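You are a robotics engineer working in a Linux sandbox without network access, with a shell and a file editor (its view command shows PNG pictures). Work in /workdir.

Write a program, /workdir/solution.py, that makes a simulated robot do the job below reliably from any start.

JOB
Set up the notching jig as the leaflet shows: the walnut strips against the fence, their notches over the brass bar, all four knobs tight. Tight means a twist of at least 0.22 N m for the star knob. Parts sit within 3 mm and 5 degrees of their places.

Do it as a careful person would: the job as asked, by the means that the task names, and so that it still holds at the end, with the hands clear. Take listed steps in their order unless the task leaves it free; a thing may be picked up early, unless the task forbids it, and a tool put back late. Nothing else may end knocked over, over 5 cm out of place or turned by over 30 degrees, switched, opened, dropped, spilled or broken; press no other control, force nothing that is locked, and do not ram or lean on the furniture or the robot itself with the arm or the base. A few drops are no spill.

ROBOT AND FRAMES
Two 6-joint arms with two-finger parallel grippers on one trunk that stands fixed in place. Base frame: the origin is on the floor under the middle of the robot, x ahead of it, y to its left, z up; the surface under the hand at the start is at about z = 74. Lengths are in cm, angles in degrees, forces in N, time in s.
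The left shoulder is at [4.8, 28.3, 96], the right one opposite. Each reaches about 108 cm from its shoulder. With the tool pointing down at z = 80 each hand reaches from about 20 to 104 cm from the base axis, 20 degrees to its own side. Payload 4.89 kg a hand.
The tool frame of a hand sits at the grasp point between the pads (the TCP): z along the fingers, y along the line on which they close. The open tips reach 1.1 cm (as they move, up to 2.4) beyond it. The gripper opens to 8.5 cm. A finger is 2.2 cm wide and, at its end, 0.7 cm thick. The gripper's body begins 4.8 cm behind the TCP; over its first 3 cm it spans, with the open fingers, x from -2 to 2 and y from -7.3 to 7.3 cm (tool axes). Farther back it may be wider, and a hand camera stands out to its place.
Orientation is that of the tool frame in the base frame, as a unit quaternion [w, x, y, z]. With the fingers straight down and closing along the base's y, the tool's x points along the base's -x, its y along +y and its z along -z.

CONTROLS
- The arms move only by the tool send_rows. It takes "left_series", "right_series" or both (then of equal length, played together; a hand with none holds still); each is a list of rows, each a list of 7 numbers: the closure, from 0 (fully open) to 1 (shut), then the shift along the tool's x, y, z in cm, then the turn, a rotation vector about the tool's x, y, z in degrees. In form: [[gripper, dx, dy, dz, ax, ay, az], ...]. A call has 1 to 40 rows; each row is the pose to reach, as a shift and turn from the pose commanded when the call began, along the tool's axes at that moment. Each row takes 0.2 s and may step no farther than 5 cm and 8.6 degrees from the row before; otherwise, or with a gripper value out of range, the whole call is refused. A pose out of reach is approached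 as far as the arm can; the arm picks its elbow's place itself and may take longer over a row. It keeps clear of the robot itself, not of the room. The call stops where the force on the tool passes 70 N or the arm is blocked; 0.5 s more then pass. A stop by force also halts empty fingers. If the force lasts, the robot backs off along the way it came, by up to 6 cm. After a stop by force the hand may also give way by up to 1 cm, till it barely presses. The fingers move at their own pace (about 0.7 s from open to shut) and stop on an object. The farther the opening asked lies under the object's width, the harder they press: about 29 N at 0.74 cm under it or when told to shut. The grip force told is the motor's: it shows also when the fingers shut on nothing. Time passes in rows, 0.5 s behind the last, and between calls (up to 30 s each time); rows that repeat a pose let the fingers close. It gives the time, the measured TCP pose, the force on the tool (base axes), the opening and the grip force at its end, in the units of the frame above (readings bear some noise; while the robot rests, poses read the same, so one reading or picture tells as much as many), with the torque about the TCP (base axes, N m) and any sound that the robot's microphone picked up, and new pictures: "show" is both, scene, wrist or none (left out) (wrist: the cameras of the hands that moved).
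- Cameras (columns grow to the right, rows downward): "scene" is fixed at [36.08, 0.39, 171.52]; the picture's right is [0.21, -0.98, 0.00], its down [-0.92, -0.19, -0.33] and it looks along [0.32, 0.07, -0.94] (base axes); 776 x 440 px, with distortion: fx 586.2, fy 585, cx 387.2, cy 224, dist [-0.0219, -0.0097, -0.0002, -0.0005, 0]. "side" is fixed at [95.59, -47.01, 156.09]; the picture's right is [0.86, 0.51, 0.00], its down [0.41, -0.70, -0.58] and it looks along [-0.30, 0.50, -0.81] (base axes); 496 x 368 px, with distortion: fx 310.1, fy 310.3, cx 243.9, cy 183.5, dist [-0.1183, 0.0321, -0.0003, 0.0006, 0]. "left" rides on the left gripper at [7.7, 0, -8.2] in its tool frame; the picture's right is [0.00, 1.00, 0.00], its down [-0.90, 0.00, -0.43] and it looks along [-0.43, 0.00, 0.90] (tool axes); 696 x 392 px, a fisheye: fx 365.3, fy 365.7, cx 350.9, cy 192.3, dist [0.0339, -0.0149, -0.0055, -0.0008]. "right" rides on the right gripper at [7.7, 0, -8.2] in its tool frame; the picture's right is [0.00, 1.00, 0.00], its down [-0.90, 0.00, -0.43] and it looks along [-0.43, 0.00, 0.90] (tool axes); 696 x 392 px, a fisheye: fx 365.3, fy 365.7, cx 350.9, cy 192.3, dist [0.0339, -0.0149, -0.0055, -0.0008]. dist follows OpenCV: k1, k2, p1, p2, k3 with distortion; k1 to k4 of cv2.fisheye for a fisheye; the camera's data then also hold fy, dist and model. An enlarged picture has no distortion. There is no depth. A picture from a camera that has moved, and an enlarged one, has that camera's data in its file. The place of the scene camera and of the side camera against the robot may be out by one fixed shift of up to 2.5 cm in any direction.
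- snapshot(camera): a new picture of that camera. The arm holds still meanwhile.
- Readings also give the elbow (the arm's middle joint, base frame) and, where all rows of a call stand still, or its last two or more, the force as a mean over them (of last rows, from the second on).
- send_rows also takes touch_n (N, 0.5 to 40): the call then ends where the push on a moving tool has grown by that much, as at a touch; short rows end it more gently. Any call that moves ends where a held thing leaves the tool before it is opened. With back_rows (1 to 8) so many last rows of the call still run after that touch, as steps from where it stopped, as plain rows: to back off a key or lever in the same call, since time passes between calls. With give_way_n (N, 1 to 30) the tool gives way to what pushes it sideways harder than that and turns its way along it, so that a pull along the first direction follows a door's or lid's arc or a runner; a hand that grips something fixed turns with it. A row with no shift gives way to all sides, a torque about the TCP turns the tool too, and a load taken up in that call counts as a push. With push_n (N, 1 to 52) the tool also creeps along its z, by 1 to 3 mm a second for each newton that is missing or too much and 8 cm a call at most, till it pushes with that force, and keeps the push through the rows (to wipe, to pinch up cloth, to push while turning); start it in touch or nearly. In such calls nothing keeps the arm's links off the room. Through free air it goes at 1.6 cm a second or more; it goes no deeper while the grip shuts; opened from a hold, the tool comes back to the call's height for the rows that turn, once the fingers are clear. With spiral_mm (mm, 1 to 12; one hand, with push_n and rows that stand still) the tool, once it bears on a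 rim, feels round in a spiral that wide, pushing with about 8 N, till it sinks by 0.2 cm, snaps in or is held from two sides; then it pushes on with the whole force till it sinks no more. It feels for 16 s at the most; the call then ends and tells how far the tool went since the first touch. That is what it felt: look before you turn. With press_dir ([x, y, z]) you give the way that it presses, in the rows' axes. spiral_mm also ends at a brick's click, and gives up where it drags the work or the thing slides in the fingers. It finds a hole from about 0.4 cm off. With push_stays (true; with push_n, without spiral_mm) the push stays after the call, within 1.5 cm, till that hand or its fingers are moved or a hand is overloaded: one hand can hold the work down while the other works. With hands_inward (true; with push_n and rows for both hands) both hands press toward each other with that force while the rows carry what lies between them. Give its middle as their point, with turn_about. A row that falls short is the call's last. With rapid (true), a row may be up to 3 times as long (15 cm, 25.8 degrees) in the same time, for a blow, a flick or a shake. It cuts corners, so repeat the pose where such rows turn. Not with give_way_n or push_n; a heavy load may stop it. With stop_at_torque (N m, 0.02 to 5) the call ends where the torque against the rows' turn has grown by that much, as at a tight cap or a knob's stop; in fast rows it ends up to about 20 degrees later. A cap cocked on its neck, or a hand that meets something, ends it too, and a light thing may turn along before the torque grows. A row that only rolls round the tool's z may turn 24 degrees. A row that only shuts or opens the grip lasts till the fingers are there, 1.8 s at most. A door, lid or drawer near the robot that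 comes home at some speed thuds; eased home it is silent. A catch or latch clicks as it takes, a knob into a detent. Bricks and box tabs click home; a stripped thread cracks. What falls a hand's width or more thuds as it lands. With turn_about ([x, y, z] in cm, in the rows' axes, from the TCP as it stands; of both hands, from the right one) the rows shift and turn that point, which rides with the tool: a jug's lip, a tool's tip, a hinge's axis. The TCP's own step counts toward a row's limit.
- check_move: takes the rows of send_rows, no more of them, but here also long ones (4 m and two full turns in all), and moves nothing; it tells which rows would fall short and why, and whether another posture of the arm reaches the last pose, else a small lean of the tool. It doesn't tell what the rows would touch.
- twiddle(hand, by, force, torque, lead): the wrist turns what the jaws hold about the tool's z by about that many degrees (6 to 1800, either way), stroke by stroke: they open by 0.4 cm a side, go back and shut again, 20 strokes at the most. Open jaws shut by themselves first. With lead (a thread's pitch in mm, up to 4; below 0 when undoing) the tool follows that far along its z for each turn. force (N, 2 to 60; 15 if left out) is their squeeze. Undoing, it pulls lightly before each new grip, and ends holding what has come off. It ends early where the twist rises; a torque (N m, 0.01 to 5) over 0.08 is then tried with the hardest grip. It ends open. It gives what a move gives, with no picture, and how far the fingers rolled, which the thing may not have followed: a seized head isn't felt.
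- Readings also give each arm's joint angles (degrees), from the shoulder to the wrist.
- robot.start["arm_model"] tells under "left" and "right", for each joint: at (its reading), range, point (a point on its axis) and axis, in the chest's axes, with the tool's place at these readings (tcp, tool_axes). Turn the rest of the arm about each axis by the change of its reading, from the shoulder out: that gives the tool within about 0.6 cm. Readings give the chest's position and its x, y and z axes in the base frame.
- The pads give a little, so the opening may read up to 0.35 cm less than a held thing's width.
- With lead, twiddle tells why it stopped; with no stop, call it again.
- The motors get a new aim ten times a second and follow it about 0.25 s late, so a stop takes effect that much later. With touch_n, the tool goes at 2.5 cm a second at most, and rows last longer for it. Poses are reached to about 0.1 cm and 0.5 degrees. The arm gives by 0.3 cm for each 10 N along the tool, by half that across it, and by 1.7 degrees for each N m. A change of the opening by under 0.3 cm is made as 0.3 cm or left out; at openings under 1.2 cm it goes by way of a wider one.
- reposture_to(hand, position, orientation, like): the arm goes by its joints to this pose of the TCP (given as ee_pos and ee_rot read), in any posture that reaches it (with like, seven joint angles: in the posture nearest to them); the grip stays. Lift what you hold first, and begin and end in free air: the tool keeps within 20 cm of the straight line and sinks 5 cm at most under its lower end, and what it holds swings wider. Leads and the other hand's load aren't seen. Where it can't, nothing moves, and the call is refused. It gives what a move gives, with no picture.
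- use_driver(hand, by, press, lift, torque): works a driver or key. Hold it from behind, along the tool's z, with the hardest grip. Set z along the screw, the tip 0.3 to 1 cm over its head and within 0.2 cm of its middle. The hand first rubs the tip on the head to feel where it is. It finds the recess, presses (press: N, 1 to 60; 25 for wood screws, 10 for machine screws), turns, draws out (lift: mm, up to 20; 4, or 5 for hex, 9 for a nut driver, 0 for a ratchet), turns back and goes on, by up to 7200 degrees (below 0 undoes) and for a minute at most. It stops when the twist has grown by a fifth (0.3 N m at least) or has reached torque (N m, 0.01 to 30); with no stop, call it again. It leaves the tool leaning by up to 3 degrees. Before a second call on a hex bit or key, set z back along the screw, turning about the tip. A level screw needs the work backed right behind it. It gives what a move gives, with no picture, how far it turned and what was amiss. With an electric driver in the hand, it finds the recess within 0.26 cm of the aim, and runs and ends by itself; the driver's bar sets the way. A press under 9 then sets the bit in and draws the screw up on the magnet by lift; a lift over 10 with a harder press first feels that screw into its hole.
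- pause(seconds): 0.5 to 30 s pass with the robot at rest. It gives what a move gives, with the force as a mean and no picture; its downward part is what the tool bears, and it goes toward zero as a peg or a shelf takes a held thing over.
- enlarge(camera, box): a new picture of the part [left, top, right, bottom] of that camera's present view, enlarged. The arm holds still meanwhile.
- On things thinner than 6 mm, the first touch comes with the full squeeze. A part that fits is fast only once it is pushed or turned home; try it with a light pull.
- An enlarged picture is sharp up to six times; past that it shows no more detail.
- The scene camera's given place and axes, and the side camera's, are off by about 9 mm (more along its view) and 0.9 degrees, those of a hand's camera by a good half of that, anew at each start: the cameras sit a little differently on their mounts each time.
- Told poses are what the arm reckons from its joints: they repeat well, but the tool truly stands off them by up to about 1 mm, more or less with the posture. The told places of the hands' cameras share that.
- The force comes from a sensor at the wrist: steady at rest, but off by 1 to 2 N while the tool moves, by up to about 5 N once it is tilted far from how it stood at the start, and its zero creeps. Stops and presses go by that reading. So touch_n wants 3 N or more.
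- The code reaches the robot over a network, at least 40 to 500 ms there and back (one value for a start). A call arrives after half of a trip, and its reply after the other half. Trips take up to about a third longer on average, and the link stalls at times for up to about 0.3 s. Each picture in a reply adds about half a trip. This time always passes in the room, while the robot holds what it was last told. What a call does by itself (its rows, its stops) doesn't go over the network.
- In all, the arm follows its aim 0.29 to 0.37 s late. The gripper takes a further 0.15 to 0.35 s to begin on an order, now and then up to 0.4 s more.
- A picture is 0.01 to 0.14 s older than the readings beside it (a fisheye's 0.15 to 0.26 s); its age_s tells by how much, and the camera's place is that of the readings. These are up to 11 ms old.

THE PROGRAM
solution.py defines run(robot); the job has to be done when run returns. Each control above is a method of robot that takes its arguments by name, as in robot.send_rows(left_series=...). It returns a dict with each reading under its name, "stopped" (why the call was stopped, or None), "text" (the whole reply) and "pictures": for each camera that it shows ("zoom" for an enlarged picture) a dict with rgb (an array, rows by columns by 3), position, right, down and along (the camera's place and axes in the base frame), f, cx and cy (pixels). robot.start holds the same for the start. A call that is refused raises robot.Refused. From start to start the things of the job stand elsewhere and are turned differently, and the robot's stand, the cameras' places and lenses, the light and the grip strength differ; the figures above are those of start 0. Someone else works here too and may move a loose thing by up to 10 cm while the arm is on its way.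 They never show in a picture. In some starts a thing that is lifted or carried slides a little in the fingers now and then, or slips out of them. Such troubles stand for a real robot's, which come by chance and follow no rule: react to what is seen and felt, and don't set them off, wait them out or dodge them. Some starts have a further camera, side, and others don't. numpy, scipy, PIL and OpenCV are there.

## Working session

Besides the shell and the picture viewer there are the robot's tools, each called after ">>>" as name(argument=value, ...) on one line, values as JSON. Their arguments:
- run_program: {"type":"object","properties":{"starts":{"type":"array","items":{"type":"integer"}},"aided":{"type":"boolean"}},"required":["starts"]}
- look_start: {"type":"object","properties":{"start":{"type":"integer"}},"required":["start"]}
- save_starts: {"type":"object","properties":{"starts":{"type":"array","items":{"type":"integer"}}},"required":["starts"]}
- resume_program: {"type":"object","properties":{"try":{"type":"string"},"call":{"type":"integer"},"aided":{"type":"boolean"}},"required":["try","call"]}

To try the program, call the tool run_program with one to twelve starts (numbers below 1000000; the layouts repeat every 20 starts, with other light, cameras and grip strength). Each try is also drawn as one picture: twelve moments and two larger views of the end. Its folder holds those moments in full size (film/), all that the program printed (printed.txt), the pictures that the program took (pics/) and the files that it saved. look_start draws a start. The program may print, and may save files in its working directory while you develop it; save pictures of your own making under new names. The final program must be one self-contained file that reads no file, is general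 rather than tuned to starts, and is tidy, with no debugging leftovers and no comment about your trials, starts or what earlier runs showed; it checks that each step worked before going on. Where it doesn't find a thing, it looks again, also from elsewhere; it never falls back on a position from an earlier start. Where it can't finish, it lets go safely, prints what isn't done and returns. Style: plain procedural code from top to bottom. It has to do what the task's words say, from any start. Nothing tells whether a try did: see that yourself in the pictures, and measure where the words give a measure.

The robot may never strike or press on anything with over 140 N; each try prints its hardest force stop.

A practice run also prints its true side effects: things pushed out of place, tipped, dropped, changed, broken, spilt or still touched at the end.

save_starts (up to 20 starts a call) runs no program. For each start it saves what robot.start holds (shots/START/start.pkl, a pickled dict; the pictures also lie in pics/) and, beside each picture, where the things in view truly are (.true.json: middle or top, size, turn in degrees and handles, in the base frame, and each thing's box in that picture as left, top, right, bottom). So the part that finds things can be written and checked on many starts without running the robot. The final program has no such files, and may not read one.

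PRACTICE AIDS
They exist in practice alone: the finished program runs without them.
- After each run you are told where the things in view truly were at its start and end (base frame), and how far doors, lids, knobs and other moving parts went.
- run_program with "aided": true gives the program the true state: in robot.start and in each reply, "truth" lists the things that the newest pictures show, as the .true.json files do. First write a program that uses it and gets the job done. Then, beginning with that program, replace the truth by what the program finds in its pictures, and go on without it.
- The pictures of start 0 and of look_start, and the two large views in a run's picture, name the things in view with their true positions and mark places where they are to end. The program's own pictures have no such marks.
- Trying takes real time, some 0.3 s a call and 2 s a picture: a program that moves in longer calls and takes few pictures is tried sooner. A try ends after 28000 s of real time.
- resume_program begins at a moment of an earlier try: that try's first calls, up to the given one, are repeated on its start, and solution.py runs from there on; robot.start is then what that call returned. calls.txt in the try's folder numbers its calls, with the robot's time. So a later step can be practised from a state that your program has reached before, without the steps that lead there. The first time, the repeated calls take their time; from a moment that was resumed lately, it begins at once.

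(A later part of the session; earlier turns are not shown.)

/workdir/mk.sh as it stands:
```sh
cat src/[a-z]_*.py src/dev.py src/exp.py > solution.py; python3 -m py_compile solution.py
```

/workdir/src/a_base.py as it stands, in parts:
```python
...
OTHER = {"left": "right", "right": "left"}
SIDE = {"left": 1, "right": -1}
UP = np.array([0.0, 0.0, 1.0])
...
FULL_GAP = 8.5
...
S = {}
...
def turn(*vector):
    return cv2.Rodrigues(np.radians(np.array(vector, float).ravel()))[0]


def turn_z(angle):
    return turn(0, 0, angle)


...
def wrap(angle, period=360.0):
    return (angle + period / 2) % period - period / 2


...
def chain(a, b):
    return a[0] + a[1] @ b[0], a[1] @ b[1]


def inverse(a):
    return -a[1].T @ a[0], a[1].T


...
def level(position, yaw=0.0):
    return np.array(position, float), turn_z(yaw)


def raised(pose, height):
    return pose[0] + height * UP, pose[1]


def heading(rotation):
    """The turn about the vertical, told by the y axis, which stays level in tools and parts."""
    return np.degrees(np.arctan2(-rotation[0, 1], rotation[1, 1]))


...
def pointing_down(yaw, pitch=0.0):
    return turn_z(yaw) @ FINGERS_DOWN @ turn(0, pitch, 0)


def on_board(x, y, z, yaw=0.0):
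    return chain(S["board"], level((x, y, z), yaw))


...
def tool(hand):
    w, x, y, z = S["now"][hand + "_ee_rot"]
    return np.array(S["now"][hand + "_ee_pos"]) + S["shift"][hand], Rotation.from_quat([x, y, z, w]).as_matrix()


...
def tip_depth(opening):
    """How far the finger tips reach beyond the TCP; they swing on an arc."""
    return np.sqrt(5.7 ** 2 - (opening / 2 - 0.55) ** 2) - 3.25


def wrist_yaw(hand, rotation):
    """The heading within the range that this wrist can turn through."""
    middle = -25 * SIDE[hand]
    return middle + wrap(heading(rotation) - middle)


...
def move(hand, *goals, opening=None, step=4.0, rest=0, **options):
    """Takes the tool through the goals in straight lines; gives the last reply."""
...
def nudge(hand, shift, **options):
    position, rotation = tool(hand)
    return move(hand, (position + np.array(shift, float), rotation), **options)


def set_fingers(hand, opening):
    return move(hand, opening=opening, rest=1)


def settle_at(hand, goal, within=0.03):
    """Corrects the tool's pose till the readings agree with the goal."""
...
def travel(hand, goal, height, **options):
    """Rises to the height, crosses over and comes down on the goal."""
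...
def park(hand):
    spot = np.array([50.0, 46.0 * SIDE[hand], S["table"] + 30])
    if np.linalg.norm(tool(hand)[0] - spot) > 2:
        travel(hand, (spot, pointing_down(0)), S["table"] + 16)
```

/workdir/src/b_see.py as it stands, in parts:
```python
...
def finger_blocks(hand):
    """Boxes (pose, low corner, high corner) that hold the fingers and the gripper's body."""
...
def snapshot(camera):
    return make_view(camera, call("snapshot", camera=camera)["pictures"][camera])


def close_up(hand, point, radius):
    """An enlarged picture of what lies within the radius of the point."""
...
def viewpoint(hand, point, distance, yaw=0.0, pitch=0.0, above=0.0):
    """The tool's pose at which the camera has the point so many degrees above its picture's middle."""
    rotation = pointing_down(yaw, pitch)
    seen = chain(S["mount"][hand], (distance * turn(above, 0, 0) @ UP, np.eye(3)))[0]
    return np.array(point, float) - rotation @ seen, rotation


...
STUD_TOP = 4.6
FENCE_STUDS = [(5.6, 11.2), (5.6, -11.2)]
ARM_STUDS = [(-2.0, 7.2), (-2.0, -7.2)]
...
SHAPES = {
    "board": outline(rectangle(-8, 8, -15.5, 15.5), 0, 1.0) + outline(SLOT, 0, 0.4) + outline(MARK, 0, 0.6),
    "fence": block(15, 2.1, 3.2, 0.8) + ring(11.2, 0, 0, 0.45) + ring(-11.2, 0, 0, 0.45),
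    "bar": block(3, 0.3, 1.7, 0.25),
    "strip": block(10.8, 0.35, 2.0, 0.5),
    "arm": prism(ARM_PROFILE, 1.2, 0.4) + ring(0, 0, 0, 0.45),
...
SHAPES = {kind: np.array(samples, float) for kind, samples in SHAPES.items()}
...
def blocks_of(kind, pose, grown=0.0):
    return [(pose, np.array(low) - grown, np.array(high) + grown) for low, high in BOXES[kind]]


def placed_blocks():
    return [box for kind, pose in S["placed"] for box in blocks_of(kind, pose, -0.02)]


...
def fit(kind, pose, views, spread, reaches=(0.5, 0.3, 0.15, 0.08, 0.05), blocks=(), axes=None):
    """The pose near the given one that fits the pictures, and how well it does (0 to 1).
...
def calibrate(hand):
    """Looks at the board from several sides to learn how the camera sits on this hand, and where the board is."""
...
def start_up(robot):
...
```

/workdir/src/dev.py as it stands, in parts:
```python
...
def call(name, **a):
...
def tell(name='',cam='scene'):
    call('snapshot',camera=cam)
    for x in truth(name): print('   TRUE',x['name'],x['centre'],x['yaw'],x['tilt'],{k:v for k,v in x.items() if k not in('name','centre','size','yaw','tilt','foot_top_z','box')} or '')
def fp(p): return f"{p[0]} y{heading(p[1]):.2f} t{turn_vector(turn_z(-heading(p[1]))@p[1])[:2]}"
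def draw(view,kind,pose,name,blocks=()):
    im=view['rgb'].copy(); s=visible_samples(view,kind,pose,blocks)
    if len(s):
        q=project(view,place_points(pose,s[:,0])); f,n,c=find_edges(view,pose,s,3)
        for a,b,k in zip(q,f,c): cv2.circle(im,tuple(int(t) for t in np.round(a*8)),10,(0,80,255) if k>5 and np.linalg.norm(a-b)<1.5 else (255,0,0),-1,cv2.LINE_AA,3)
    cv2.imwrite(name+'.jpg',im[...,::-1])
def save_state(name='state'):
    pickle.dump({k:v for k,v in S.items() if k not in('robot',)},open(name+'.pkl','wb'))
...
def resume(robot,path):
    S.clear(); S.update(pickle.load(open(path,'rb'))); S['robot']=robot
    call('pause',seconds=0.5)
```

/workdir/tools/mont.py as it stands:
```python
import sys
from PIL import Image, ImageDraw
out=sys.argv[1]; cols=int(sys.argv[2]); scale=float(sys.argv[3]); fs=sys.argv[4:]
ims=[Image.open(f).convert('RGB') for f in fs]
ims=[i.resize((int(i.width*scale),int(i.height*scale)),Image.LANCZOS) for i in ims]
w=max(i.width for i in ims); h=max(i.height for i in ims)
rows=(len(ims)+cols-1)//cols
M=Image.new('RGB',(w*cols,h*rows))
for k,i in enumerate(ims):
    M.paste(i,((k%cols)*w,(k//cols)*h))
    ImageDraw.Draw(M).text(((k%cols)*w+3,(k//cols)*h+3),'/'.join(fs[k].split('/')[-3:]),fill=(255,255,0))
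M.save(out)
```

```bash
cd /workdir; D=runs/008_start0; grep -v "TRUE" $D/printed.txt | head -24 | cut -c1-250; python3 tools/mont.py /tmp/m.png 3 0.75 $D/*.jpg
```

```text
  #31 52.2 paus r {'seconds': 0.5} p[68.87  2.34 91.74] y50.0 l9.5 F[ 0.2 -0.3 -0.3] T[0.02, 0.06, -0.01] g8.51/0.1 
  #32 54.7 send r  p[53.1  3.2 96.7] y0.3 l9.8 F[ 0.1  0.3 -0.7] T[-0.08, 0.05, 0.0] g8.51/0.0 
fit fence [54.89  3.1  77.17] y86.65 t[-0.08 -0.01] 0.99
  #34 58.9 send r  p[54.8   3.15 76.84] y86.4 l0.2 F[ 0.3 -0.1  0.6] T[-0.02, 0.04, 0.0] g6.0/0.1 
  #35 61.0 send r  p[54.81  3.14 76.86] y86.4 l0.2 F[-0.1  0.   0.3] T[0.03, 0.05, -0.05] g4.2/28.7 
  #36 64.8 send r  p[74.97  2.92 83.99] y89.8 l0.4 F[ 0.2 -0.1 -1.5] T[0.0, 0.04, -0.02] g4.2/28.7 
  #38 68.0 send l  p[78.16 23.87 91.95] y0.1 l0.3 F[ 0.   0.3 -0.5] T[-0.06, -0.02, -0.01] g8.51/0.1 
held [-0.01  0.08 -0.04] y-0.14 t[0.08 0.08] 1.0
held [-0.01  0.09 -0.15] y-0.15 t[0.24 0.08] 1.0
held [ 0.    0.09 -0.07] y-0.11 t[0.21 0.36] 0.96875
  #40 69.3 send r  p[75.1   2.86 83.91] y89.8 l0.3 F[-0.1  0.  -1.7] T[-0.01, 0.0, 0.01] g4.2/28.2 
  #41 70.3 send r  p[75.12  2.85 83.92] y89.8 l0.7 F[-0.1  0.3 -1.4] T[-0.05, -0.01, 0.01] g4.2/28.3 
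  #42 71.4 send r  p[75.03  2.83 83.98] y89.4 l0.2 F[ 0.1 -0.1 -2.1] T[-0.01, 0.01, 0.0] g4.2/28.6 
  #43 72.5 send r  p[75.1   2.86 83.91] y89.8 l0.2 F[-0.2 -0.1 -1.6] T[0.0, -0.01, 0.0] g4.2/28.3 
  #44 76.7 send r {'touch_n': 10} p[75.11  2.87 78.89] y89.8 l0.4 F[-0.9 -0.3  3.4] T[-0.22, -0.04, 0.0] g4.2/28.5 
fence at [ 0.02 -0.03 -0.04] y0.09 t[0.13 0.02]
  #45 78.6 send r  p[75.11  2.88 78.91] y89.8 l0.5 F[0.2 0.1 0.8] T[-0.05, 0.05, 0.0] g5.57/0.0 
  #46 79.9 send r  p[75.03  2.84 86.65] y89.8 l0.4 F[-0.1 -0.1 -0.7] T[0.0, -0.01, -0.01] g5.53/0.0 
  #47 82.7 send l  p[ 50.09  46.07 104.09] y0.1 l0.3 F[ 0.6 -0.3  0.2] T[0.04, 0.06, 0.0] g8.51/0.0 
  #49 86.5 send r  p[ 73.01 -22.49  84.25] y-0.0 l10.1 F[ 0.1  0.6 -0.1] T[-0.09, 0.03, 0.0] g5.57/0.1 
fit knob [ 71.54 -22.58  76.39] y89.36 t[ 0.01 -0.  ] 0.29
  #51 89.0 send r  p[ 71.52 -22.59  77.31] y29.2 l0.2 F[0.1 0.2 0.8] T[-0.04, 0.01, 0.01] g5.57/0.0 
  #52 91.0 send r  p[ 71.52 -22.58  77.33] y29.2 l0.2 F[-0.2 -0.1  0.7] T[0.01, -0.02, 0.0] g4.01/28.7 
  #53 94.3 send r  p[75.01 -8.37 84.35] y0.1 l0.3 F[0.1 0.3 0.4] T[-0.03, 0.01, 0.01] g4.01/28.5 
```

View /tmp/m.png

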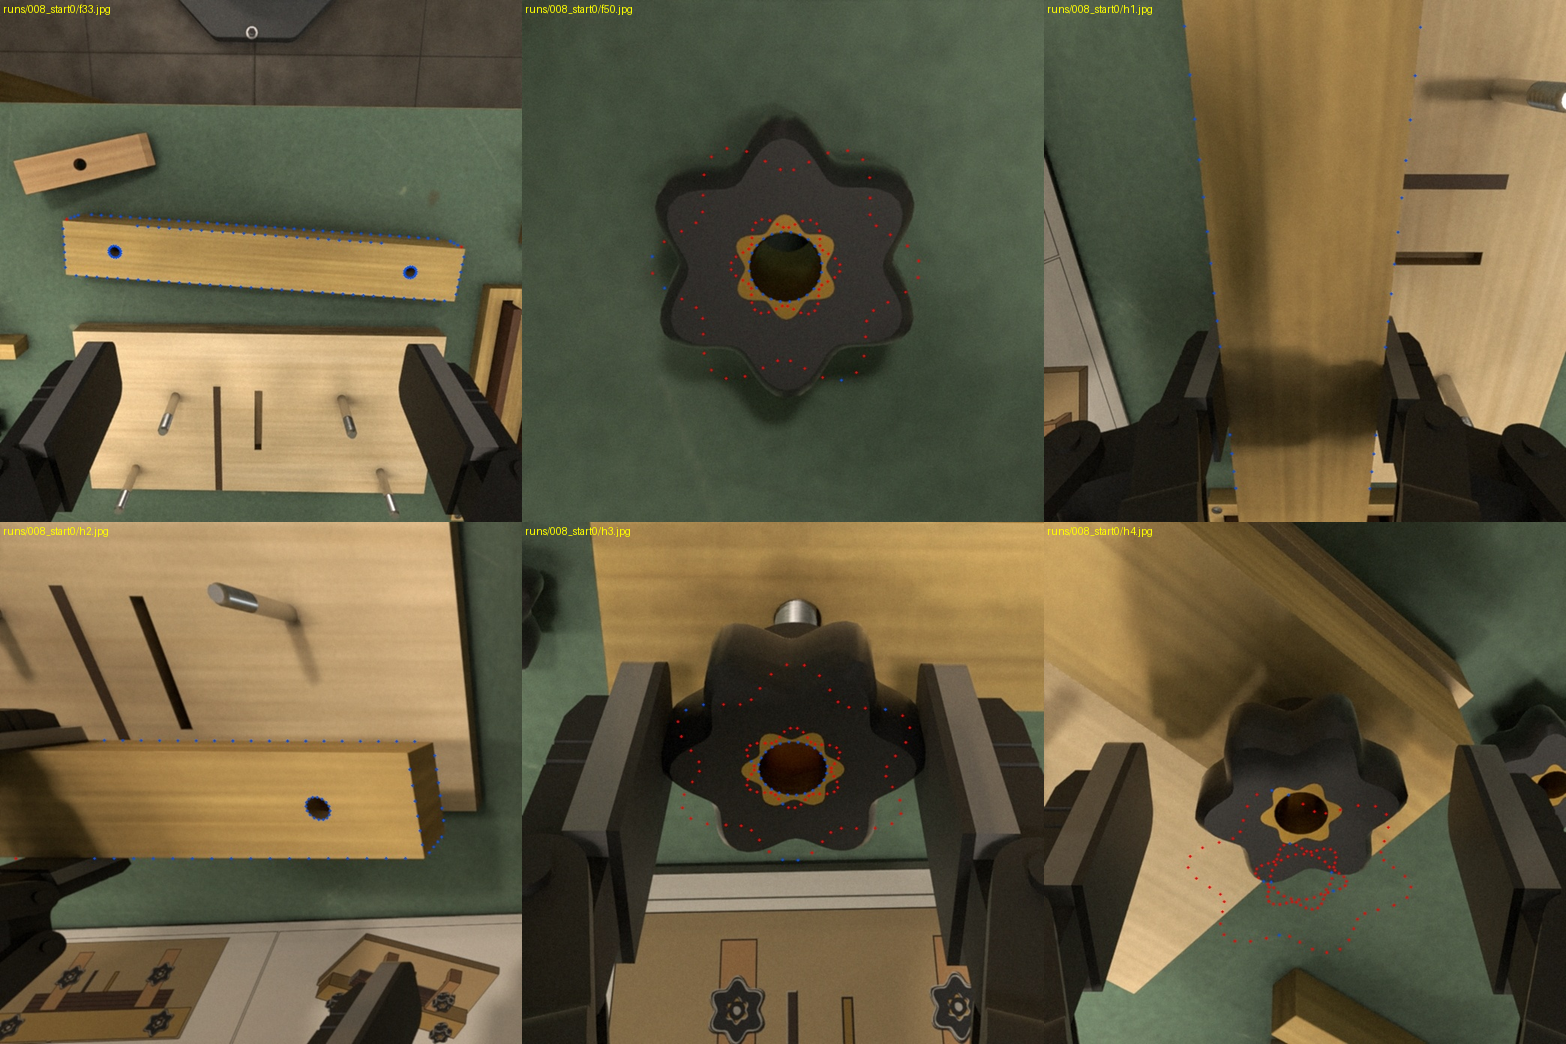

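```bash
cd /workdir; cat > src/exp.py <<'EOF'
def roll(h,angle,lead=0.0,step=20,**o):
    n=int(np.ceil(abs(angle)/step))
    return call('send_rows',**{h+'_series':[[S['closure'][h],0,0,lead*angle/360*k/n,0,0,angle*k/n] for k in range(1,n+1)]},**o)
def run(robot):
    resume(robot,'/workdir/runs/008_start0/state.pkl')
    h='right'
    stud=on_board(5.6,-11.2,0)[0]
    set_fingers(h,5.0)
    z=tool(h)[0][2]
    move(h,((stud[0],stud[1],z)*np.ones(3),pointing_down(121)),rest=1)
    for i in range(12):
        set_fingers(h,0)
        y0=wrist_yaw(h,tool(h)[1])
        r=roll(h,240,0.125,stop_at_torque=0.1)
        if r['stopped']: break
        set_fingers(h,4.8)
        roll(h,-240,step=24)
        if i%3==0: tell('knob',h)
    tell('knob',h)
    for i in range(10):
        roll(h,3); call('pause',seconds=0.5)
        if abs(S['now'][h+'_torque'][2])>0.6: break
    set_fingers(h,5.0)
    tell('knob',h); tell('board'); tell('fence')
EOF
sh mk.sh; grep -n twid runs/008_start0/calls.txt
```

```text
57:57 127.9 s twiddle
59:59 197.7 s twiddle
```

>>> resume_program(try="008_start0", call=56, aided=true)

```text
start 0: the program ran to its end; ended at 217 s after 65 calls; force stops 0; side effects: none; picture: runs/009_start0/film.png
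truly, at the start (base frame, cm): notching board middle [69.5, 2.9, 77.3], turned -90.0 degrees; pine fence middle [54.9, 3.2, 75.6], turned -93.0 degrees; brass index bar middle [48.7, 25.8, 74.8], turned 139.0 degrees; walnut strip middle [69.5, 34.2, 75.7], turned 0.0 degrees; walnut strip middle [69.5, 30.6, 75.7], turned 0.0 degrees; walnut strip middle [69.5, 27.0, 75.7], turned 0.0 degrees; walnut strip middle [69.5, 23.4, 75.7], turned 0.0 degrees; hold-down arm middle [61.8, -24.4, 75.6], turned -147.0 degrees; hold-down arm middle [47.9, -10.2, 74.8], turned 14.0 degrees; star knob middle [83.5, -22.6, 75.2], turned -47.0 degrees; star knob middle [71.6, -22.5, 75.2], turned -89.0 degrees; star knob middle [77.0, -16.4, 75.2], turned 82.0 degrees; star knob middle [85.7, -30.7, 75.2], turned 58.0 degrees
truly, at the end (base frame, cm): notching board middle [69.4, 2.8, 77.3], turned -90.0 degrees; pine fence middle [75.0, 2.9, 77.6], turned -90.0 degrees; brass index bar middle [48.7, 25.8, 74.8], turned 139.0 degrees; walnut strip middle [69.5, 34.2, 75.7], turned 0.0 degrees; walnut strip middle [69.5, 30.6, 75.7], turned 0.0 degrees; walnut strip middle [69.5, 27.0, 75.7], turned 0.0 degrees; walnut strip middle [69.5, 23.4, 75.7], turned 0.0 degrees; hold-down arm middle [61.8, -24.4, 75.6], turned -147.0 degrees; hold-down arm middle [47.9, -10.2, 74.8], turned 14.0 degrees; star knob middle [83.5, -22.6, 75.2], turned -47.0 degrees; star knob middle [75.0, -8.4, 80.4], turned -123.0 degrees; star knob middle [77.0, -16.4, 75.2], turned 82.0 degrees; star knob middle [85.7, -30.7, 75.2], turned 58.0 degrees; leaflet middle [96.0, 3.6, 87.3], turned -88.0 degrees
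[75.01 -8.43 82.57] y-119.7 l0.1 F[-2.5 -0.6  1.5] T[-0.08, -0.25, 0.13] g4.01/28.2 
  #100 197.5 send r  p[75.01 -8.43 82.57] y-122.5 l0.1 F[-0.4  0.   0.3] T[-0.13, -0.28, 0.2] g4.01/28.4 
  #101 198.6 paus r {'seconds': 0.5} p[75.   -8.43 82.57] y-122.8 l0.2 F[ 0.4 -0.7  0.6] T[0.06, -0.27, 0.03] g4.01/28.3 
  #102 199.4 send r  p[75.   -8.43 82.57] y-125.3 l0.1 F[-0.7 -0.5  1.1] T[0.0, -0.04, 0.32] g4.01/28.5 
  #103 200.5 paus r {'seconds': 0.5} p[75.   -8.43 82.57] y-125.5 l0.1 F[-1.1  0.1  1.2] T[0.08, 0.14, 0.15] g4.01/28.3 
  #104 201.4 send r  p[75.   -8.43 82.57] y-128.3 l0.1 F[ 0.  -0.1  0.2] T[0.02, 0.01, 0.26] g3.95/28.3 
  #105 202.5 paus r {'seconds': 0.5} p[75.   -8.43 82.56] y-128.6 l0.1 F[1.  0.2 0.2] T[0.02, -0.09, 0.04] g3.95/28.0 
  #106 203.3 send r  p[75.   -8.43 82.56] y-131.3 l0.2 F[-0.6  0.   0.8] T[-0.03, -0.02, 0.22] g3.95/27.7 
  #107 204.4 paus r {'seconds': 0.5} p[75.   -8.43 82.56] y-131.5 l0.3 F[0.2 0.2 0.6] T[-0.09, -0.28, -0.03] g3.95/27.4 
  #108 205.3 send r  p[75.   -8.43 82.56] y-134.6 l0.1 F[0. 0. 1.] T[0.06, 0.04, 0.12] g3.91/26.8 
  #109 206.4 paus r {'seconds': 0.5} p[75.   -8.43 82.56] y-135.0 l0.3 F[-1.5 -0.1  1.9] T[-0.02, -0.05, 0.06] g3.91/26.8 
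  #110 207.2 send r  p[75.   -8.43 82.56] y-137.8 l0.2 F[-0.2 -0.2  0.2] T[0.0, -0.06, 0.09] g3.84/25.1 
  #111 208.3 paus r {'seconds': 0.5} p[75.   -8.43 82.56] y-138.1 l0.2 F[0.6 0.  0.7] T[0.14, 0.21, -0.07] g3.84/25.0 
  #112 209.2 send r  p[75.   -8.43 82.57] y-140.8 l0.2 F[ 0.2 -0.5  0.6] T[0.08, 0.05, 0.02] g3.8/23.8 
  #113 210.3 paus r {'seconds': 0.5} p[75.   -8.43 82.57] y-141.0 l0.2 F[ 0.1 -0.3  0.2] T[-0.08, -0.25, -0.15] g3.8/23.5 
  #114 211.8 send r  p[75.   -8.43 82.57] y-143.9 l0.2 F[1.  0.1 0.7] T[0.04, 0.0, -0.12] g3.72/27.3 
  #115 212.9 paus r {'seconds': 0.5} p[75.   -8.43 82.57] y-144.0 l0.2 F[-0.9  0.   1.7] T[0.08, 0.19, -0.16] g3.72/26.9 
  #116 213.7 send r  p[75.   -8.43 82.57] y-146.9 l0.3 F[-0.2  0.1  0.2] T[-0.01, -0.02, -0.08] g3.65/25.1 
  #117 214.8 paus r {'seconds': 0.5} p[75.   -8.43 82.57] y-147.1 l0.3 F[1.2 0.1 0.3] T[0.07, 0.04, -0.19] g3.65/25.4 
  #118 216.3 send r  p[75.   -8.43 82.57] y-146.6 l0.2 F[0.  0.3 0.3] T[-0.05, 0.01, -0.01] g5.04/0.1 
   TRUE star knob [83.5, -22.6, 75.2] -47.0 0 
   TRUE star knob [75.0, -8.4, 80.4] -123.0 0 
   TRUE star knob [77.0, -16.4, 75.2] 82.0 0 
   TRUE star knob [85.7, -30.7, 75.2] 58.0 0 
   TRUE notching board [69.4, 2.8, 77.3] -90.0 0 
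   TRUE pine fence [75.0, 2.9, 77.6] -90.0 0
```

```bash
cd /workdir; D=$(ls -d runs/* | tail -1); grep -vE "TRUE star knob \[(8|77)" $D/printed.txt | cut -c1-260 | head -40
```

```text
  #57 98.7 paus r {'seconds': 0.5} p[74.99 -8.35 83.27] y1.0 l0.8 F[0.  0.1 0.9] T[0.0, 0.04, 0.0] g4.01/28.4 
  #58 100.2 send r  p[74.99 -8.35 83.27] y1.0 l0.8 F[ 0.  -0.2  0.8] T[0.0, 0.01, 0.0] g5.0/0.1 
  #59 104.3 send r  p[75.08 -8.39 83.24] y121.0 l0.2 F[-0.1  0.1  0. ] T[-0.05, -0.01, -0.02] g5.0/0.1 
  #60 105.7 send r  p[75.07 -8.39 83.23] y121.0 l0.2 F[0.  0.  0.1] T[-0.03, 0.02, -0.02] g4.01/28.9 
  #61 110.4 send r {'stop_at_torque': 0.1} p[75.07 -8.35 83.16] y-119.1 l0.2 F[2.1 3.8 0.2] T[0.11, 0.03, 0.04] g4.01/29.1 
  #62 112.3 send r  p[75.07 -8.35 83.16] y-119.3 l0.2 F[ 0.  -0.3  0.2] T[0.02, 0.01, -0.01] g4.88/0.0 
  #63 115.2 send r  p[75.06 -8.44 83.19] y121.0 l0.3 F[-0.1  0.   0.1] T[-0.02, 0.0, -0.01] g4.88/0.0 
   TRUE star knob [75.0, -8.4, 81.1] 3.0 0 
  #65 116.8 send r  p[75.06 -8.44 83.2 ] y121.0 l0.3 F[0.2 0.  0.6] T[-0.04, 0.07, -0.01] g4.01/28.7 
  #66 120.2 send r {'stop_at_torque': 0.1} p[75.06 -8.34 83.12] y-119.3 l0.1 F[-0.9  3.1  0.5] T[-0.08, -0.05, 0.03] g4.01/28.5 
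  #67 121.7 send r  p[75.08 -8.45 83.12] y-118.8 l0.1 F[-0.3  0.1  0.3] T[-0.02, -0.04, 0.0] g4.88/0.1 
  #68 124.4 send r  p[75.07 -8.42 83.1 ] y121.1 l0.1 F[-0.1 -0.1  0.5] T[-0.02, -0.01, 0.0] g4.88/0.0 
  #69 125.9 send r  p[75.07 -8.44 83.08] y120.9 l0.1 F[0.2 0.2 0.8] T[-0.04, 0.03, 0.01] g4.01/28.6 
  #70 129.7 send r {'stop_at_torque': 0.1} p[75.07 -8.34 82.99] y-119.3 l0.3 F[-0.6  3.   0.5] T[-0.04, -0.02, 0.03] g4.01/28.8 
  #71 131.2 send r  p[75.09 -8.45 83.  ] y-118.9 l0.3 F[-0.1  0.1  0. ] T[-0.04, 0.0, 0.01] g4.88/0.0 
  #72 134.0 send r  p[75.05 -8.46 83.05] y121.2 l0.3 F[-0.3 -0.8  0.8] T[0.09, -0.03, 0.0] g4.88/0.0 
  #73 136.2 send r  p[75.07 -8.44 83.1 ] y121.2 l0.3 F[-0.6 -0.7  2.8] T[0.07, -0.04, -0.02] g4.01/28.6 
  #74 141.3 send r {'stop_at_torque': 0.1} p[75.07 -8.36 83.02] y-118.8 l0.3 F[-0.1  2.5  3.6] T[0.0, 0.02, 0.03] g4.01/28.6 
  #75 142.6 send r  p[75.1  -8.45 82.89] y-118.8 l0.3 F[0.1 0.3 0.5] T[-0.06, 0.03, 0.03] g4.88/0.0 
  #76 145.2 send r  p[75.1  -8.45 82.9 ] y121.0 l0.1 F[-0.2 -0.2  0.7] T[0.02, -0.03, 0.0] g4.88/0.1 
   TRUE star knob [75.0, -8.4, 80.8] 3.0 0 
  #78 146.8 send r  p[75.09 -8.45 82.91] y120.8 l0.1 F[-0.3 -0.1  0.7] T[-0.02, 0.01, 0.0] g4.01/29.1 
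  #79 151.8 send r {'stop_at_torque': 0.1} p[75.07 -8.33 82.84] y-119.3 l0.3 F[-1.5  2.4  0.2] T[0.02, -0.21, 0.03] g4.01/28.3 
  #80 153.1 send r  p[75.11 -8.47 82.83] y-119.1 l0.1 F[-0.4  0.3  0.3] T[-0.05, -0.04, 0.0] g4.88/0.1 
  #81 155.8 send r  p[75.1  -8.43 82.87] y121.2 l0.2 F[-0.4  0.  -0.1] T[-0.01, -0.08, -0.01] g4.88/0.0 
  #82 158.0 send r  p[75.06 -8.45 82.89] y121.0 l0.1 F[0.3 0.5 0.4] T[-0.08, 0.04, -0.02] g4.01/28.7 
  #83 162.7 send r {'stop_at_torque': 0.1} p[75.06 -8.35 82.79] y-119.2 l0.3 F[-0.1  2.4  0.1] T[0.01, 0.07, 0.04] g4.01/28.8 
  #84 164.2 send r  p[75.08 -8.44 82.8 ] y-119.2 l0.3 F[0.1 0.6 0.2] T[-0.1, 0.01, 0.0] g4.88/0.0 
  #85 166.8 send r  p[75.08 -8.4  82.81] y121.1 l0.2 F[0.2 0.  0.5] T[-0.01, 0.03, 0.0] g4.88/0.0 
  #86 168.9 send r  p[75.06 -8.41 82.8 ] y121.0 l0.1 F[-0.2 -0.2 -0.1] T[-0.01, -0.04, -0.01] g4.01/28.8 
  #87 173.2 send r {'stop_at_torque': 0.1} p[75.06 -8.36 82.71] y-119.0 l0.0 F[-1.   2.8  0.1] T[-0.09, -0.12, 0.03] g4.01/29.2 
  #88 174.6 send r  p[75.06 -8.39 82.71] y-119.1 l0.0 F[-0.4  0.1 -0.1] T[-0.02, -0.05, -0.01] g4.88/0.0 
  #89 177.4 send r  p[75.04 -8.4  82.7 ] y121.0 l0.1 F[-0.6  0.2  0.3] T[-0.06, -0.09, -0.02] g4.88/0.1 
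   TRUE star knob [75.0, -8.4, 80.6] 2.0 0 
  #91 179.0 send r  p[75.05 -8.4  82.73] y121.0 l0.2 F[-0.4  0.1  0.4] T[-0.05, -0.05, 0.0] g4.01/29.1 
  #92 183.8 send r {'stop_at_torque': 0.1} p[75.05 -8.38 82.66] y-118.9 l0.3 F[0.  0.  0.1] T[-0.01, -0.01, 0.0] g4.01/29.0 
  #93 185.2 send r  p[75.05 -8.38 82.66] y-118.9 l0.3 F[-0.3  0.2  0.8] T[-0.06, -0.03, 0.01] g4.88/0.0 
  #94 187.9 send r  p[75.05 -8.37 82.65] y121.2 l0.3 F[-0.3 -0.2  0.2] T[0.02, -0.04, 0.01] g4.88/0.0 
  #95 190.0 send r  p[75.04 -8.38 82.66] y121.1 l0.3 F[0.  0.1 0.3] T[-0.03, 0.01, 0.0] g4.01/28.9 
  #96 194.4 send r {'stop_at_torque': 0.1} p[75.02 -8.42 82.58] y-117.0 l0.1 F[-0.9 -0.1  0.3] T[0.02, -0.19, -0.15] g4.01/28.3 stopped in row 12 (right hand): the torque grew by the amount asked; the commanded pose is now the measured one
```

```bash
cd /workdir; cat > src/d_work.py <<'EOF'


# ---------------------------------------------------------------- taking parts

WIDTH = {"fence": 4.2, "bar": 0.6, "strip": 0.7, "arm": 2.4, "knob": 3.5}
OPENING = {"fence": 5.8, "bar": 1.8, "strip": 1.9, "arm": 3.8, "knob": 5.0}
GRIP_DEPTH = {"fence": 2.5, "bar": 0.75, "strip": 1.0, "arm": 1.0, "knob": 1.3}
GRIP_OFFSET = {"fence": 0.0, "bar": 0.0, "strip": -4.0, "arm": 0.0, "knob": 0.0}
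RADIUS = {"fence": 17.0, "bar": 5.0, "strip": 13.0, "arm": 7.0, "knob": 3.5}
SYMMETRY = {"fence": 180, "bar": 180, "strip": 180, "arm": 360, "knob": 60}
RESTING = (1.0, 1.0, 0.05, 0.2, 0.2, 5.0)


def turned_toward(kind, pose, yaw):
    """The same part, with its axes named so that its heading comes nearest to the yaw."""
    period = SYMMETRY[kind]
    return pose[0], pose[1] @ turn_z(period * np.round(wrap(yaw - heading(pose[1])) / period))


def grip_pose(kind, pose, flip=0):
    height = tip_depth(WIDTH[kind]) - GRIP_DEPTH[kind]
    return chain(pose, (np.array([GRIP_OFFSET[kind], 0, height]), pointing_down(flip)))


def pick_up(hand, kind, pose, yaw):
    move(hand, viewpoint(hand, pose[0], max(18, 1.8 * RADIUS[kind]), 0, 10), opening=FULL_GAP, rest=1)
    view = close_up(hand, pose[0], RADIUS[kind] + 1)
    pose, share = fit(kind, pose, [view], RESTING)
    report("look", kind, pose, share, view)
    pose = turned_toward(kind, pose, yaw)
    flip = 180 if abs(wrap(heading(pose[1]) - 15)) > 140 else 0
    grip = grip_pose(kind, pose, flip)
    back = -grip[1][:, 2]
    travel(hand, (grip[0] + (GRIP_DEPTH[kind] + 1.0) * back, grip[1]), S["table"] + 11, opening=OPENING[kind], rest=1)
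    move(hand, grip, step=0.5, touch_n=5)
    set_fingers(hand, 0)
    held = chain(inverse(tool(hand)), pose)
    nudge(hand, 2 * back, step=1)
    return held


def held_pose(hand, kind, held, views):
    pose, share = fit(kind, chain(tool(hand), held), views, (0.6, 0.1, 0.3, 0.7, 4, 0.7), axes=tool(hand)[1])
    report("held", kind, pose, share, views[-1], chain(tool(hand), held))
    return chain(inverse(tool(hand)), pose)


def check_board(view, blocks=()):
    board, share = fit("board", S["board"], [view], (0.5, 0.5, 0.01, 0.02, 0.02, 2), blocks=[*blocks, *placed_blocks()])
    report("board", "board", board, share, view, S["board"], [*blocks, *placed_blocks()])
    change = chain(board, inverse(S["board"]))
    S["placed"] = [(kind, chain(change, pose)) for kind, pose in S["placed"]]
    S["board"] = board


def bring(hand, kind, held, spot, clearance):
    """Carries the part to so far above its spot on the board, and lines it up there."""
    def hover():
        return chain(raised(on_board(*spot), clearance), inverse(held))

    travel(hand, hover(), max(hover()[0][2], S["board"][0][2] + 10), step=2.5, rest=2)
    check_board(snapshot(hand), blocks_of(kind, chain(tool(hand), held), 0.3))
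    views = [close_up(hand, tool(hand)[0] if kind != "strip" else chain(tool(hand), held)[0] + (0, 8, 0), RADIUS[kind])]
    if kind == "fence":
        other = OTHER[hand]
        move(other, (on_board(8.6, 21 * SIDE[other], 16)[0], pointing_down(0)), rest=2)
        views.append(close_up(other, on_board(5.6, 11.2 * SIDE[other], 6)[0], 8))
        views[-1]["blocks"] += finger_blocks(hand)
    held = held_pose(hand, kind, held, views)
    settle_at(hand, hover(), 0.06)
    return held


def lower(hand, held, spot, push):
    """Lowers the part toward its spot till it bears; tells how far above the spot it stopped."""
    above = chain(tool(hand), held)[0][2] - on_board(*spot)[0][2]
    nudge(hand, -(above + 0.3) * UP, step=0.3, touch_n=push)
    at = chain(inverse(on_board(*spot)), chain(tool(hand), held))
    report("lowered", "", at, 0, None)
    return at[0][2]


def let_go(hand, opening):
    set_fingers(hand, opening)
    nudge(hand, (S["board"][0][2] + 10 - tool(hand)[0][2]) * UP, step=2)


def roll(hand, angle, step=22, sink=0.0, **options):
    """Turns the tool about its own axis, clockwise as seen from above."""
    count = int(np.ceil(abs(angle) / step))
    rows = [[S["closure"][hand], 0, 0, sink * k / count, 0, 0, angle * k / count] for k in range(1, count + 1)]
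    return call("send_rows", **{hand + "_series": rows}, **options)


def put_fence():
    hand, spot = "right", (5.6, 0, 3.2, 90)
    held = pick_up(hand, "fence", next_loose("fence"), 90)
    held = bring(hand, "fence", held, spot, STUD_TOP + 0.5)
    park("left")
    lower(hand, held, spot, 10)
    let_go(hand, 5.6)
    S["placed"].append(("fence", on_board(*spot)))


def put_knob(stud):
    hand, spot = "right", (*stud, 5.6, 15)
    held = pick_up(hand, "knob", next_loose("knob"), 0)
    held = bring(hand, "knob", held, spot, 1.9)
    lower(hand, held, spot, 4)
    stroke = 120
    for _ in range(14):
        if roll(hand, stroke, sink=0.125 * stroke / 360, stop_at_torque=0.12)["stopped"]:
            break
        set_fingers(hand, 4.7)
        stroke = 240
        roll(hand, -stroke)
        set_fingers(hand, 0)
    tighten(hand)
    let_go(hand, 4.9)
    S["placed"].append(("knob", on_board(*spot)))


def put_bar():
    hand, spot = "left", (0.4, 0, 1.0, 0)
    held = pick_up(hand, "bar", next_loose("bar"), 0)
    held = bring(hand, "bar", held, spot, 4.2)
    lower(hand, held, spot, 8)
    let_go(hand, 1.8)
    S["placed"].append(("bar", on_board(*spot)))


def put_strip(index):
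    hand, spot = "left", (-0.4, 0, 2.0, -90)
    held = pick_up(hand, "strip", next_loose("strip"), 0)
    held = bring(hand, "strip", held, spot, 2.3)
    lower(hand, held, spot, 5)
    let_go(hand, 1.3)
    home = 3.15 - 0.7 * index
    height, yaw = tip_depth(5) + 0.2, heading(S["board"][1])
    travel(hand, (on_board(-2.4, 0, height)[0], pointing_down(yaw)), S["board"][0][2] + 8, opening=5, rest=1)
    move(hand, (on_board(home - 1.45 + 0.1, 0, height)[0], pointing_down(yaw)), step=0.3, touch_n=3)
    report("pushed", "", chain(inverse(S["board"]), tool(hand)), 0, None)
    move(hand, (on_board(home - 2.0, 0, height)[0], pointing_down(yaw)),
         (on_board(home - 2.0, 0, 10)[0], pointing_down(yaw)), step=2)
    S["placed"].append(("strip", on_board(home, 0, 2.0, -90)))


def put_arm(stud):
    hand, spot = "right", (*stud, 3.2, 0)
    held = pick_up(hand, "arm", next_loose("arm"), 0)
    held = bring(hand, "arm", held, spot, 3.1)
    lower(hand, held, spot, 6)
    let_go(hand, 3.6)
    S["placed"].append(("arm", on_board(*spot)))
EOF
cat >> src/dev.py <<'EOF'
def report(tag,kind,pose,share,view,ref=None,blocks=()):
    print(f"{tag} {kind} {fp(pose)} q={share:.2f}", ('d='+fp(chain(inverse(ref),pose))) if ref is not None else '')
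    if view is not None: draw(view,kind,pose,f"d{view['n']:03d}_{tag}_{kind}",blocks)
def true_pose(t):
    n=t['name']; c=np.array(t['centre'],float); y=t['yaw']
    if 'board' in n: return 'board',level(c-(0,0,1.3),y+90)
    if 'fence' in n: return 'fence',level(c+(0,0,1.6),y)
    if 'bar' in n and 'brass' in n: return 'bar',level(c+(0,0,.85),y+90)
    if 'walnut' in n: return 'strip',level(c+(0,0,1),y)
    if 'knob' in n: return 'knob',level(c+(0,0,1.2),y+30)
    if 'hold-down' in n:
        R=turn_z(y+90)@turn(0,t['tilt'],0); return 'arm',(c+R@[-.5,0,1.6],R)
    return None,None
EOF
cat > src/exp.py <<'EOF'
def next_loose(kind):
    return S['loose'][kind].pop(0)
def tighten(hand):
    set_fingers(hand,4.7); roll(hand,-120); set_fingers(hand,0)
    for i in range(10):
        roll(hand,2); 
        if S['now'][hand+'_torque'][2]>0.7: break
    call('pause',seconds=1)
def run(robot):
    start_up(robot)
    S['loose']={k:[] for k in SHAPES}
    for t in robot.start['truth']:
        k,p=true_pose(t)
        if k: S['loose'][k].append(p)
    S['board']=S['loose']['board'][0]
    park('right')
    bl=calibrate('left'); S['board']=bl
    park('left')
    br=calibrate('right')
    d=bl[0]-br[0]; S['shift']['right']=d; S['camera shift']['right']=S['camera shift']['right']+d
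    steps=[put_fence,lambda:put_knob(FENCE_STUDS[0]),lambda:put_knob(FENCE_STUDS[1]),lambda:(park('right'),put_bar()),*[lambda i=i:put_strip(i) for i in range(4)],lambda:(park('left'),put_arm(ARM_STUDS[0])),lambda:put_arm(ARM_STUDS[1]),lambda:put_knob(ARM_STUDS[0]),lambda:put_knob(ARM_STUDS[1])]
    for i,f in enumerate(steps):
        save_state(f'state{i}'); print('STEP',i,'after call',S['n'])
        f()
    park('right'); tell()
EOF
sh mk.sh
```

```text
(no output)
```

>>> run_program(starts=[0], aided=true)

```text
start 0: the program ran to its end; ended at 649 s after 372 calls; force stops 0; side effects: none; picture: runs/010_start0/film.png
truly, at the start (base frame, cm): notching board middle [69.5, 2.9, 77.3], turned -90.0 degrees; pine fence middle [54.9, 3.2, 75.6], turned -93.0 degrees; brass index bar middle [48.7, 25.8, 74.8], turned 139.0 degrees; walnut strip middle [69.5, 34.2, 75.7], turned 0.0 degrees; walnut strip middle [69.5, 30.6, 75.7], turned 0.0 degrees; walnut strip middle [69.5, 27.0, 75.7], turned 0.0 degrees; walnut strip middle [69.5, 23.4, 75.7], turned 0.0 degrees; hold-down arm middle [61.8, -24.4, 75.6], turned -147.0 degrees; hold-down arm middle [47.9, -10.2, 74.8], turned 14.0 degrees; star knob middle [83.5, -22.6, 75.2], turned -47.0 degrees; star knob middle [71.6, -22.5, 75.2], turned -89.0 degrees; star knob middle [77.0, -16.4, 75.2], turned 82.0 degrees; star knob middle [85.7, -30.7, 75.2], turned 58.0 degrees
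truly, at the end (base frame, cm): notching board middle [69.3, 2.8, 77.3], turned -90.0 degrees; pine fence middle [75.0, 2.8, 77.6], turned -90.0 degrees; brass index bar middle [69.7, 2.8, 76.0], turned 90.0 degrees; walnut strip middle [72.5, 2.7, 77.0], turned -90.0 degrees; walnut strip middle [71.8, 2.8, 77.0], turned -90.0 degrees; walnut strip middle [71.1, 2.8, 77.0], turned -90.0 degrees; walnut strip middle [70.4, 2.8, 77.0], turned -90.0 degrees; hold-down arm middle [67.9, 10.0, 77.6], turned -90.0 degrees; hold-down arm middle [67.8, -4.4, 77.6], turned -90.0 degrees; star knob middle [75.0, 13.9, 81.1], turned -68.0 degrees; star knob middle [74.9, -8.5, 81.1], turned 148.0 degrees; star knob middle [67.4, 10.0, 80.4], turned 82.0 degrees; star knob middle [67.3, -4.4, 80.4], turned 17.0 degrees; corner peg middle [61.7, -53.0, 76.2], turned -90.0 degrees; corner peg middle [66.2, -53.0, 76.2], turned -90.0 degrees; numbered cross strip middle [56.2, -64.5, 75.6], turned -90.0 degrees
 0. ] T[-0.01, -0.07, -0.01] g4.67/0.1 
  #356 630.2 send r  p[67.32 -4.46 82.53] y126.9 l0.2 F[-0.5  0.  -0.2] T[-0.02, -0.06, 0.0] g4.67/0.0 
  #357 632.5 send r  p[67.35 -4.48 82.56] y126.8 l0.2 F[-0.9 -0.2 -0.2] T[0.32, -0.16, -0.06] g3.48/28.8 
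  #358 633.4 send r  p[67.35 -4.48 82.56] y125.1 l0.3 F[ 0.1  0.8 -0.3] T[0.11, -0.04, 0.19] g3.48/28.3 
  #359 634.2 send r  p[67.35 -4.48 82.56] y123.0 l0.2 F[-0.3  1.  -0.6] T[-0.18, -0.07, 0.27] g3.48/28.4 
  #360 635.1 send r  p[67.35 -4.48 82.56] y121.2 l0.3 F[-0.3  0.6 -0.1] T[-0.25, -0.11, 0.25] g3.44/29.0 
  #361 636.0 send r  p[67.35 -4.48 82.56] y118.9 l0.3 F[0.3 0.5 0.2] T[0.01, -0.08, 0.3] g3.44/28.6 
  #362 636.9 send r  p[67.35 -4.48 82.56] y117.3 l0.3 F[-0.6  0.1  0.1] T[0.12, -0.23, 0.3] g3.44/28.9 
  #363 637.7 send r  p[67.35 -4.48 82.55] y115.1 l0.3 F[-1.6 -1.4  1.3] T[0.18, -0.08, 0.26] g3.44/28.4 
  #364 638.6 send r  p[67.35 -4.48 82.55] y113.4 l0.2 F[ 0.8 -0.6  0.1] T[-0.12, 0.13, 0.33] g3.44/28.1 
  #365 639.5 send r  p[67.35 -4.48 82.55] y111.3 l0.3 F[ 1.2 -0.6  0.1] T[0.14, 0.0, 0.28] g3.44/28.4 
  #366 640.3 send r  p[67.35 -4.48 82.55] y109.3 l0.2 F[-0.4  0.1  0. ] T[-0.04, -0.2, 0.42] g3.44/28.3 
  #367 641.2 send r  p[67.35 -4.48 82.55] y107.2 l0.2 F[ 0.2 -0.1  0. ] T[0.02, -0.06, 0.41] g3.44/28.8 
  #368 642.8 paus r {'seconds': 1} p[67.35 -4.48 82.55] y106.8 l0.2 F[-1.2  0.3  0.8] T[-0.23, -0.08, 0.19] g3.44/27.9 
  #369 644.3 send r  p[67.35 -4.48 82.55] y106.6 l0.2 F[-0.5 -0.6 -0.3] T[0.06, -0.06, 0.0] g4.88/0.1 
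  #370 645.4 send r  p[67.35 -4.46 86.01] y106.6 l0.2 F[-0.2 -0.3 -0.8] T[0.01, 0.0, 0.02] g4.88/0.0 
  #371 649.0 send r  p[ 49.96 -46.03 103.92] y-0.1 l0.5 F[-0.3  0.5 -0.1] T[-0.1, -0.04, 0.01] g4.88/0.1 
   TRUE notching board [69.3, 2.8, 77.3] -90.0 0 
   TRUE pine fence [75.0, 2.8, 77.6] -90.0 0 
   TRUE brass index bar [69.7, 2.8, 76.0] 90.0 0 
   TRUE walnut strip [72.5, 2.7, 77.0] -90.0 0 
   TRUE walnut strip [71.8, 2.8, 77.0] -90.0 0 
   TRUE walnut strip [71.1, 2.8, 77.0] -90.0 0 
   TRUE walnut strip [70.4, 2.8, 77.0] -90.0 0 
   TRUE hold-down arm [67.9, 10.0, 77.6] -90.0 0 
   TRUE hold-down arm [67.8, -4.4, 77.6] -90.0 0 
   TRUE star knob [75.0, 13.9, 81.1] -68.0 0 
   TRUE star knob [74.9, -8.5, 81.1] 148.0 0 
   TRUE star knob [67.4, 10.0, 80.4] 82.0 0 
   TRUE star knob [67.3, -4.4, 80.4] 17.0 0 
   TRUE corner peg [61.7, -53.0, 76.2] -90.0 0 
   TRUE corner peg [66.2, -53.0, 76.2] -90.0 0 
   TRUE numbered cross strip [56.2, -64.5, 75.6] -90.0 0
```

```bash
cd /workdir; D=$(ls -d runs/* | tail -1); grep -vE "^  #|TRUE" $D/printed.txt | cut -c1-200
```

```text
STEP 0 after call 30
look fence [54.93  3.07 77.16] y-93.50 t[ 0.06 -0.01] q=0.99 
board board [69.51  2.84 75.99] y-0.29 t[ 0. -0.] q=0.98 d=[ 0.04  0.01 -0.  ] y-0.24 t[-0. -0.]
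held fence [75.05  2.85 84.33] y89.60 t[0.03 0.25] q=0.99 d=[ 0.03  0.02 -0.02] y0.02 t[0.16 0.17]
lowered  [ 0.04  0.02 -0.06] y-0.11 t[-0.05 -0.15] q=0.00 
STEP 1 after call 49
look knob [ 83.53 -22.69  76.36] y-16.78 t[0.   0.01] q=0.93 
board board [69.33  2.83 75.99] y-0.11 t[-0. -0.] q=0.98 d=[-0.18 -0.01 -0.  ] y0.18 t[-0. -0.]
held knob [75.32 14.01 83.52] y14.82 t[0.31 0.1 ] q=0.97 d=[ 0.07 -0.05 -0.12] y-0.02 t[-0.01  0.25]
lowered  [-0.06  0.    1.28] y-0.07 t[0.32 0.1 ] q=0.00 
STEP 2 after call 84
look knob [ 71.58 -22.54  76.36] y-58.82 t[-0.    0.01] q=0.93 
board board [69.54  2.84 75.98] y-0.39 t[-0. -0.] q=1.00 d=[ 0.21  0.   -0.  ] y-0.28 t[-0.  0.]
held knob [75.06 -8.38 83.38] y14.95 t[-0.21  0.07] q=0.92 d=[ 0.1  -0.05 -0.08] y-0.14 t[0.03 0.26]
lowered  [-0.01  0.01  1.27] y-0.13 t[-0.21  0.06] q=0.00 
STEP 3 after call 119
look bar [48.72 25.8  75.64] y-130.59 t[0.11 0.  ] q=0.74 
board board [69.47  2.83 75.98] y-0.20 t[-0. -0.] q=1.00 d=[-0.07 -0.01 -0.  ] y0.20 t[-0. -0.]
held bar [70.06  2.81 81.01] y-0.07 t[0.36 0.16] q=0.88 d=[ 0.08 -0.07 -0.11] y0.03 t[ 0.12 -0.05]
lowered  [ 0.05  0.06 -0.24] y0.12 t[-0.09  0.05] q=0.00 
STEP 4 after call 133
look strip [69.53 34.03 76.72] y0.00 t[ 0. -0.] q=0.95 
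board board [69.47  2.83 75.98] y-0.42 t[-0. -0.] q=0.90 d=[ 0.01 -0.   -0.  ] y-0.22 t[-0.  0.]
held strip [69.28  2.77 80.14] y-90.02 t[0.28 0.31] q=0.96 d=[ 0.05  0.03 -0.14] y-0.25 t[0.08 0.35]
lowered  [-0.01  0.01 -0.07] y-0.09 t[-0.13 -0.09] q=0.00 
pushed  [ 1.79 -0.01  2.28] y0.19 t[ -0.   179.89] q=0.00 
STEP 5 after call 152
look strip [69.49 30.46 76.73] y-0.03 t[ 0.   -0.03] q=0.99 
board board [69.43  2.83 75.98] y-0.39 t[-0. -0.] q=0.90 d=[-0.04 -0.    0.  ] y0.02 t[0. 0.]
held strip [69.03  2.71 80.2 ] y-90.38 t[-0.    0.21] q=0.94 d=[ 0.06 -0.   -0.16] y-0.05 t[0.12 0.36]
lowered  [-0.02  0.02 -0.09] y0.02 t[0.16 0.05] q=0.00 
pushed  [ 1.09 -0.02  2.34] y0.16 t[   0.   -179.77] q=0.00 
STEP 6 after call 169
look strip [69.55 26.84 76.74] y-0.05 t[ 0.   -0.04] q=0.96 
board board [69.44  2.83 75.98] y-0.40 t[-0. -0.] q=0.90 d=[ 0.01 -0.   -0.  ] y-0.01 t[-0. -0.]
held strip [69.08  2.8  80.23] y-89.92 t[ 0.18 -0.25] q=0.94 d=[ 0.03  0.04 -0.17] y0.20 t[0.09 0.38]
lowered  [-0.    0.09 -0.09] y-0.17 t[0.1  0.16] q=0.00 
pushed  [0.38 0.04 2.33] y-0.06 t[  -0. -180.] q=0.00 
STEP 7 after call 186
look strip [69.46 23.23 76.75] y-0.05 t[ 0.   -0.05] q=0.98 
board board [69.47  2.83 75.98] y-0.39 t[-0. -0.] q=0.90 d=[ 0.02  0.   -0.  ] y0.01 t[ 0. -0.]
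held strip [69.    2.67 80.23] y-90.34 t[ 0.16 -0.12] q=0.94 d=[ 0.1   0.02 -0.13] y0.14 t[0.19 0.23]
lowered  [-0.04 -0.05 -0.06] y-0.44 t[0.16 0.05] q=0.00 
pushed  [-0.35 -0.01  2.3 ] y-0.07 t[   0.   -179.66] q=0.00 
STEP 8 after call 205
look arm [ 61.5  -24.09  77.14] y-57.50 t[-0.03  0.07] q=0.87 
board board [69.45  2.82 75.98] y-0.45 t[-0. -0.] q=1.00 d=[-0.02 -0.01 -0.  ] y-0.06 t[-0. -0.]
held arm [67.56 10.05 82.22] y-0.29 t[-0.01  0.67] q=0.98 d=[ 0.02 -0.   -0.06] y-0.02 t[-0.07  0.38]
lowered  [ 0.08  0.02 -0.06] y0.15 t[-0.01  0.09] q=0.00 
STEP 9 after call 220
look arm [ 47.95 -10.34  76.42] y103.32 t[-0.05 14.02] q=0.82 
board board [69.5   2.81 75.98] y-0.41 t[-0. -0.] q=1.00 d=[ 0.04 -0.01 -0.  ] y0.03 t[ 0. -0.]
held arm [67.44 -4.35 82.15] y-0.58 t[-0.1   0.56] q=0.95 d=[ 0.03 -0.01 -0.05] y-0.23 t[0.11 0.57]
lowered  [ 0.04  0.02 -0.05] y-0.16 t[0.02 0.1 ] q=0.00 
STEP 10 after call 236
look knob [ 77.02 -16.37  76.36] y111.63 t[-0.   -0.01] q=0.93 
board board [69.45  2.81 75.98] y-0.41 t[-0. -0.] q=0.99 d=[-0.05  0.    0.  ] y0.00 t[-0.  0.]
held knob [67.63 10.09 83.5 ] y13.87 t[0.66 0.74] q=0.94 d=[ 0.08  0.03 -0.06] y-0.50 t[0.47 0.51]
lowered  [0.03 0.03 0.66] y-0.03 t[ 0.09 -0.12] q=0.00 
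STEP 11 after call 303
look knob [ 85.66 -30.77  76.37] y87.76 t[0. 0.] q=0.93 
board board [69.42  2.76 75.98] y-0.20 t[-0. -0.] q=1.00 d=[-0.03 -0.05 -0.  ] y0.21 t[ 0. -0.]
held knob [67.38 -4.38 83.24] y14.20 t[0.12 0.2 ] q=0.93 d=[ 0.09  0.07 -0.11] y-0.26 t[0.09 0.43]
lowered  [ 0.07 -0.    0.63] y-0.03 t[0.14 0.32] q=0.00 
```

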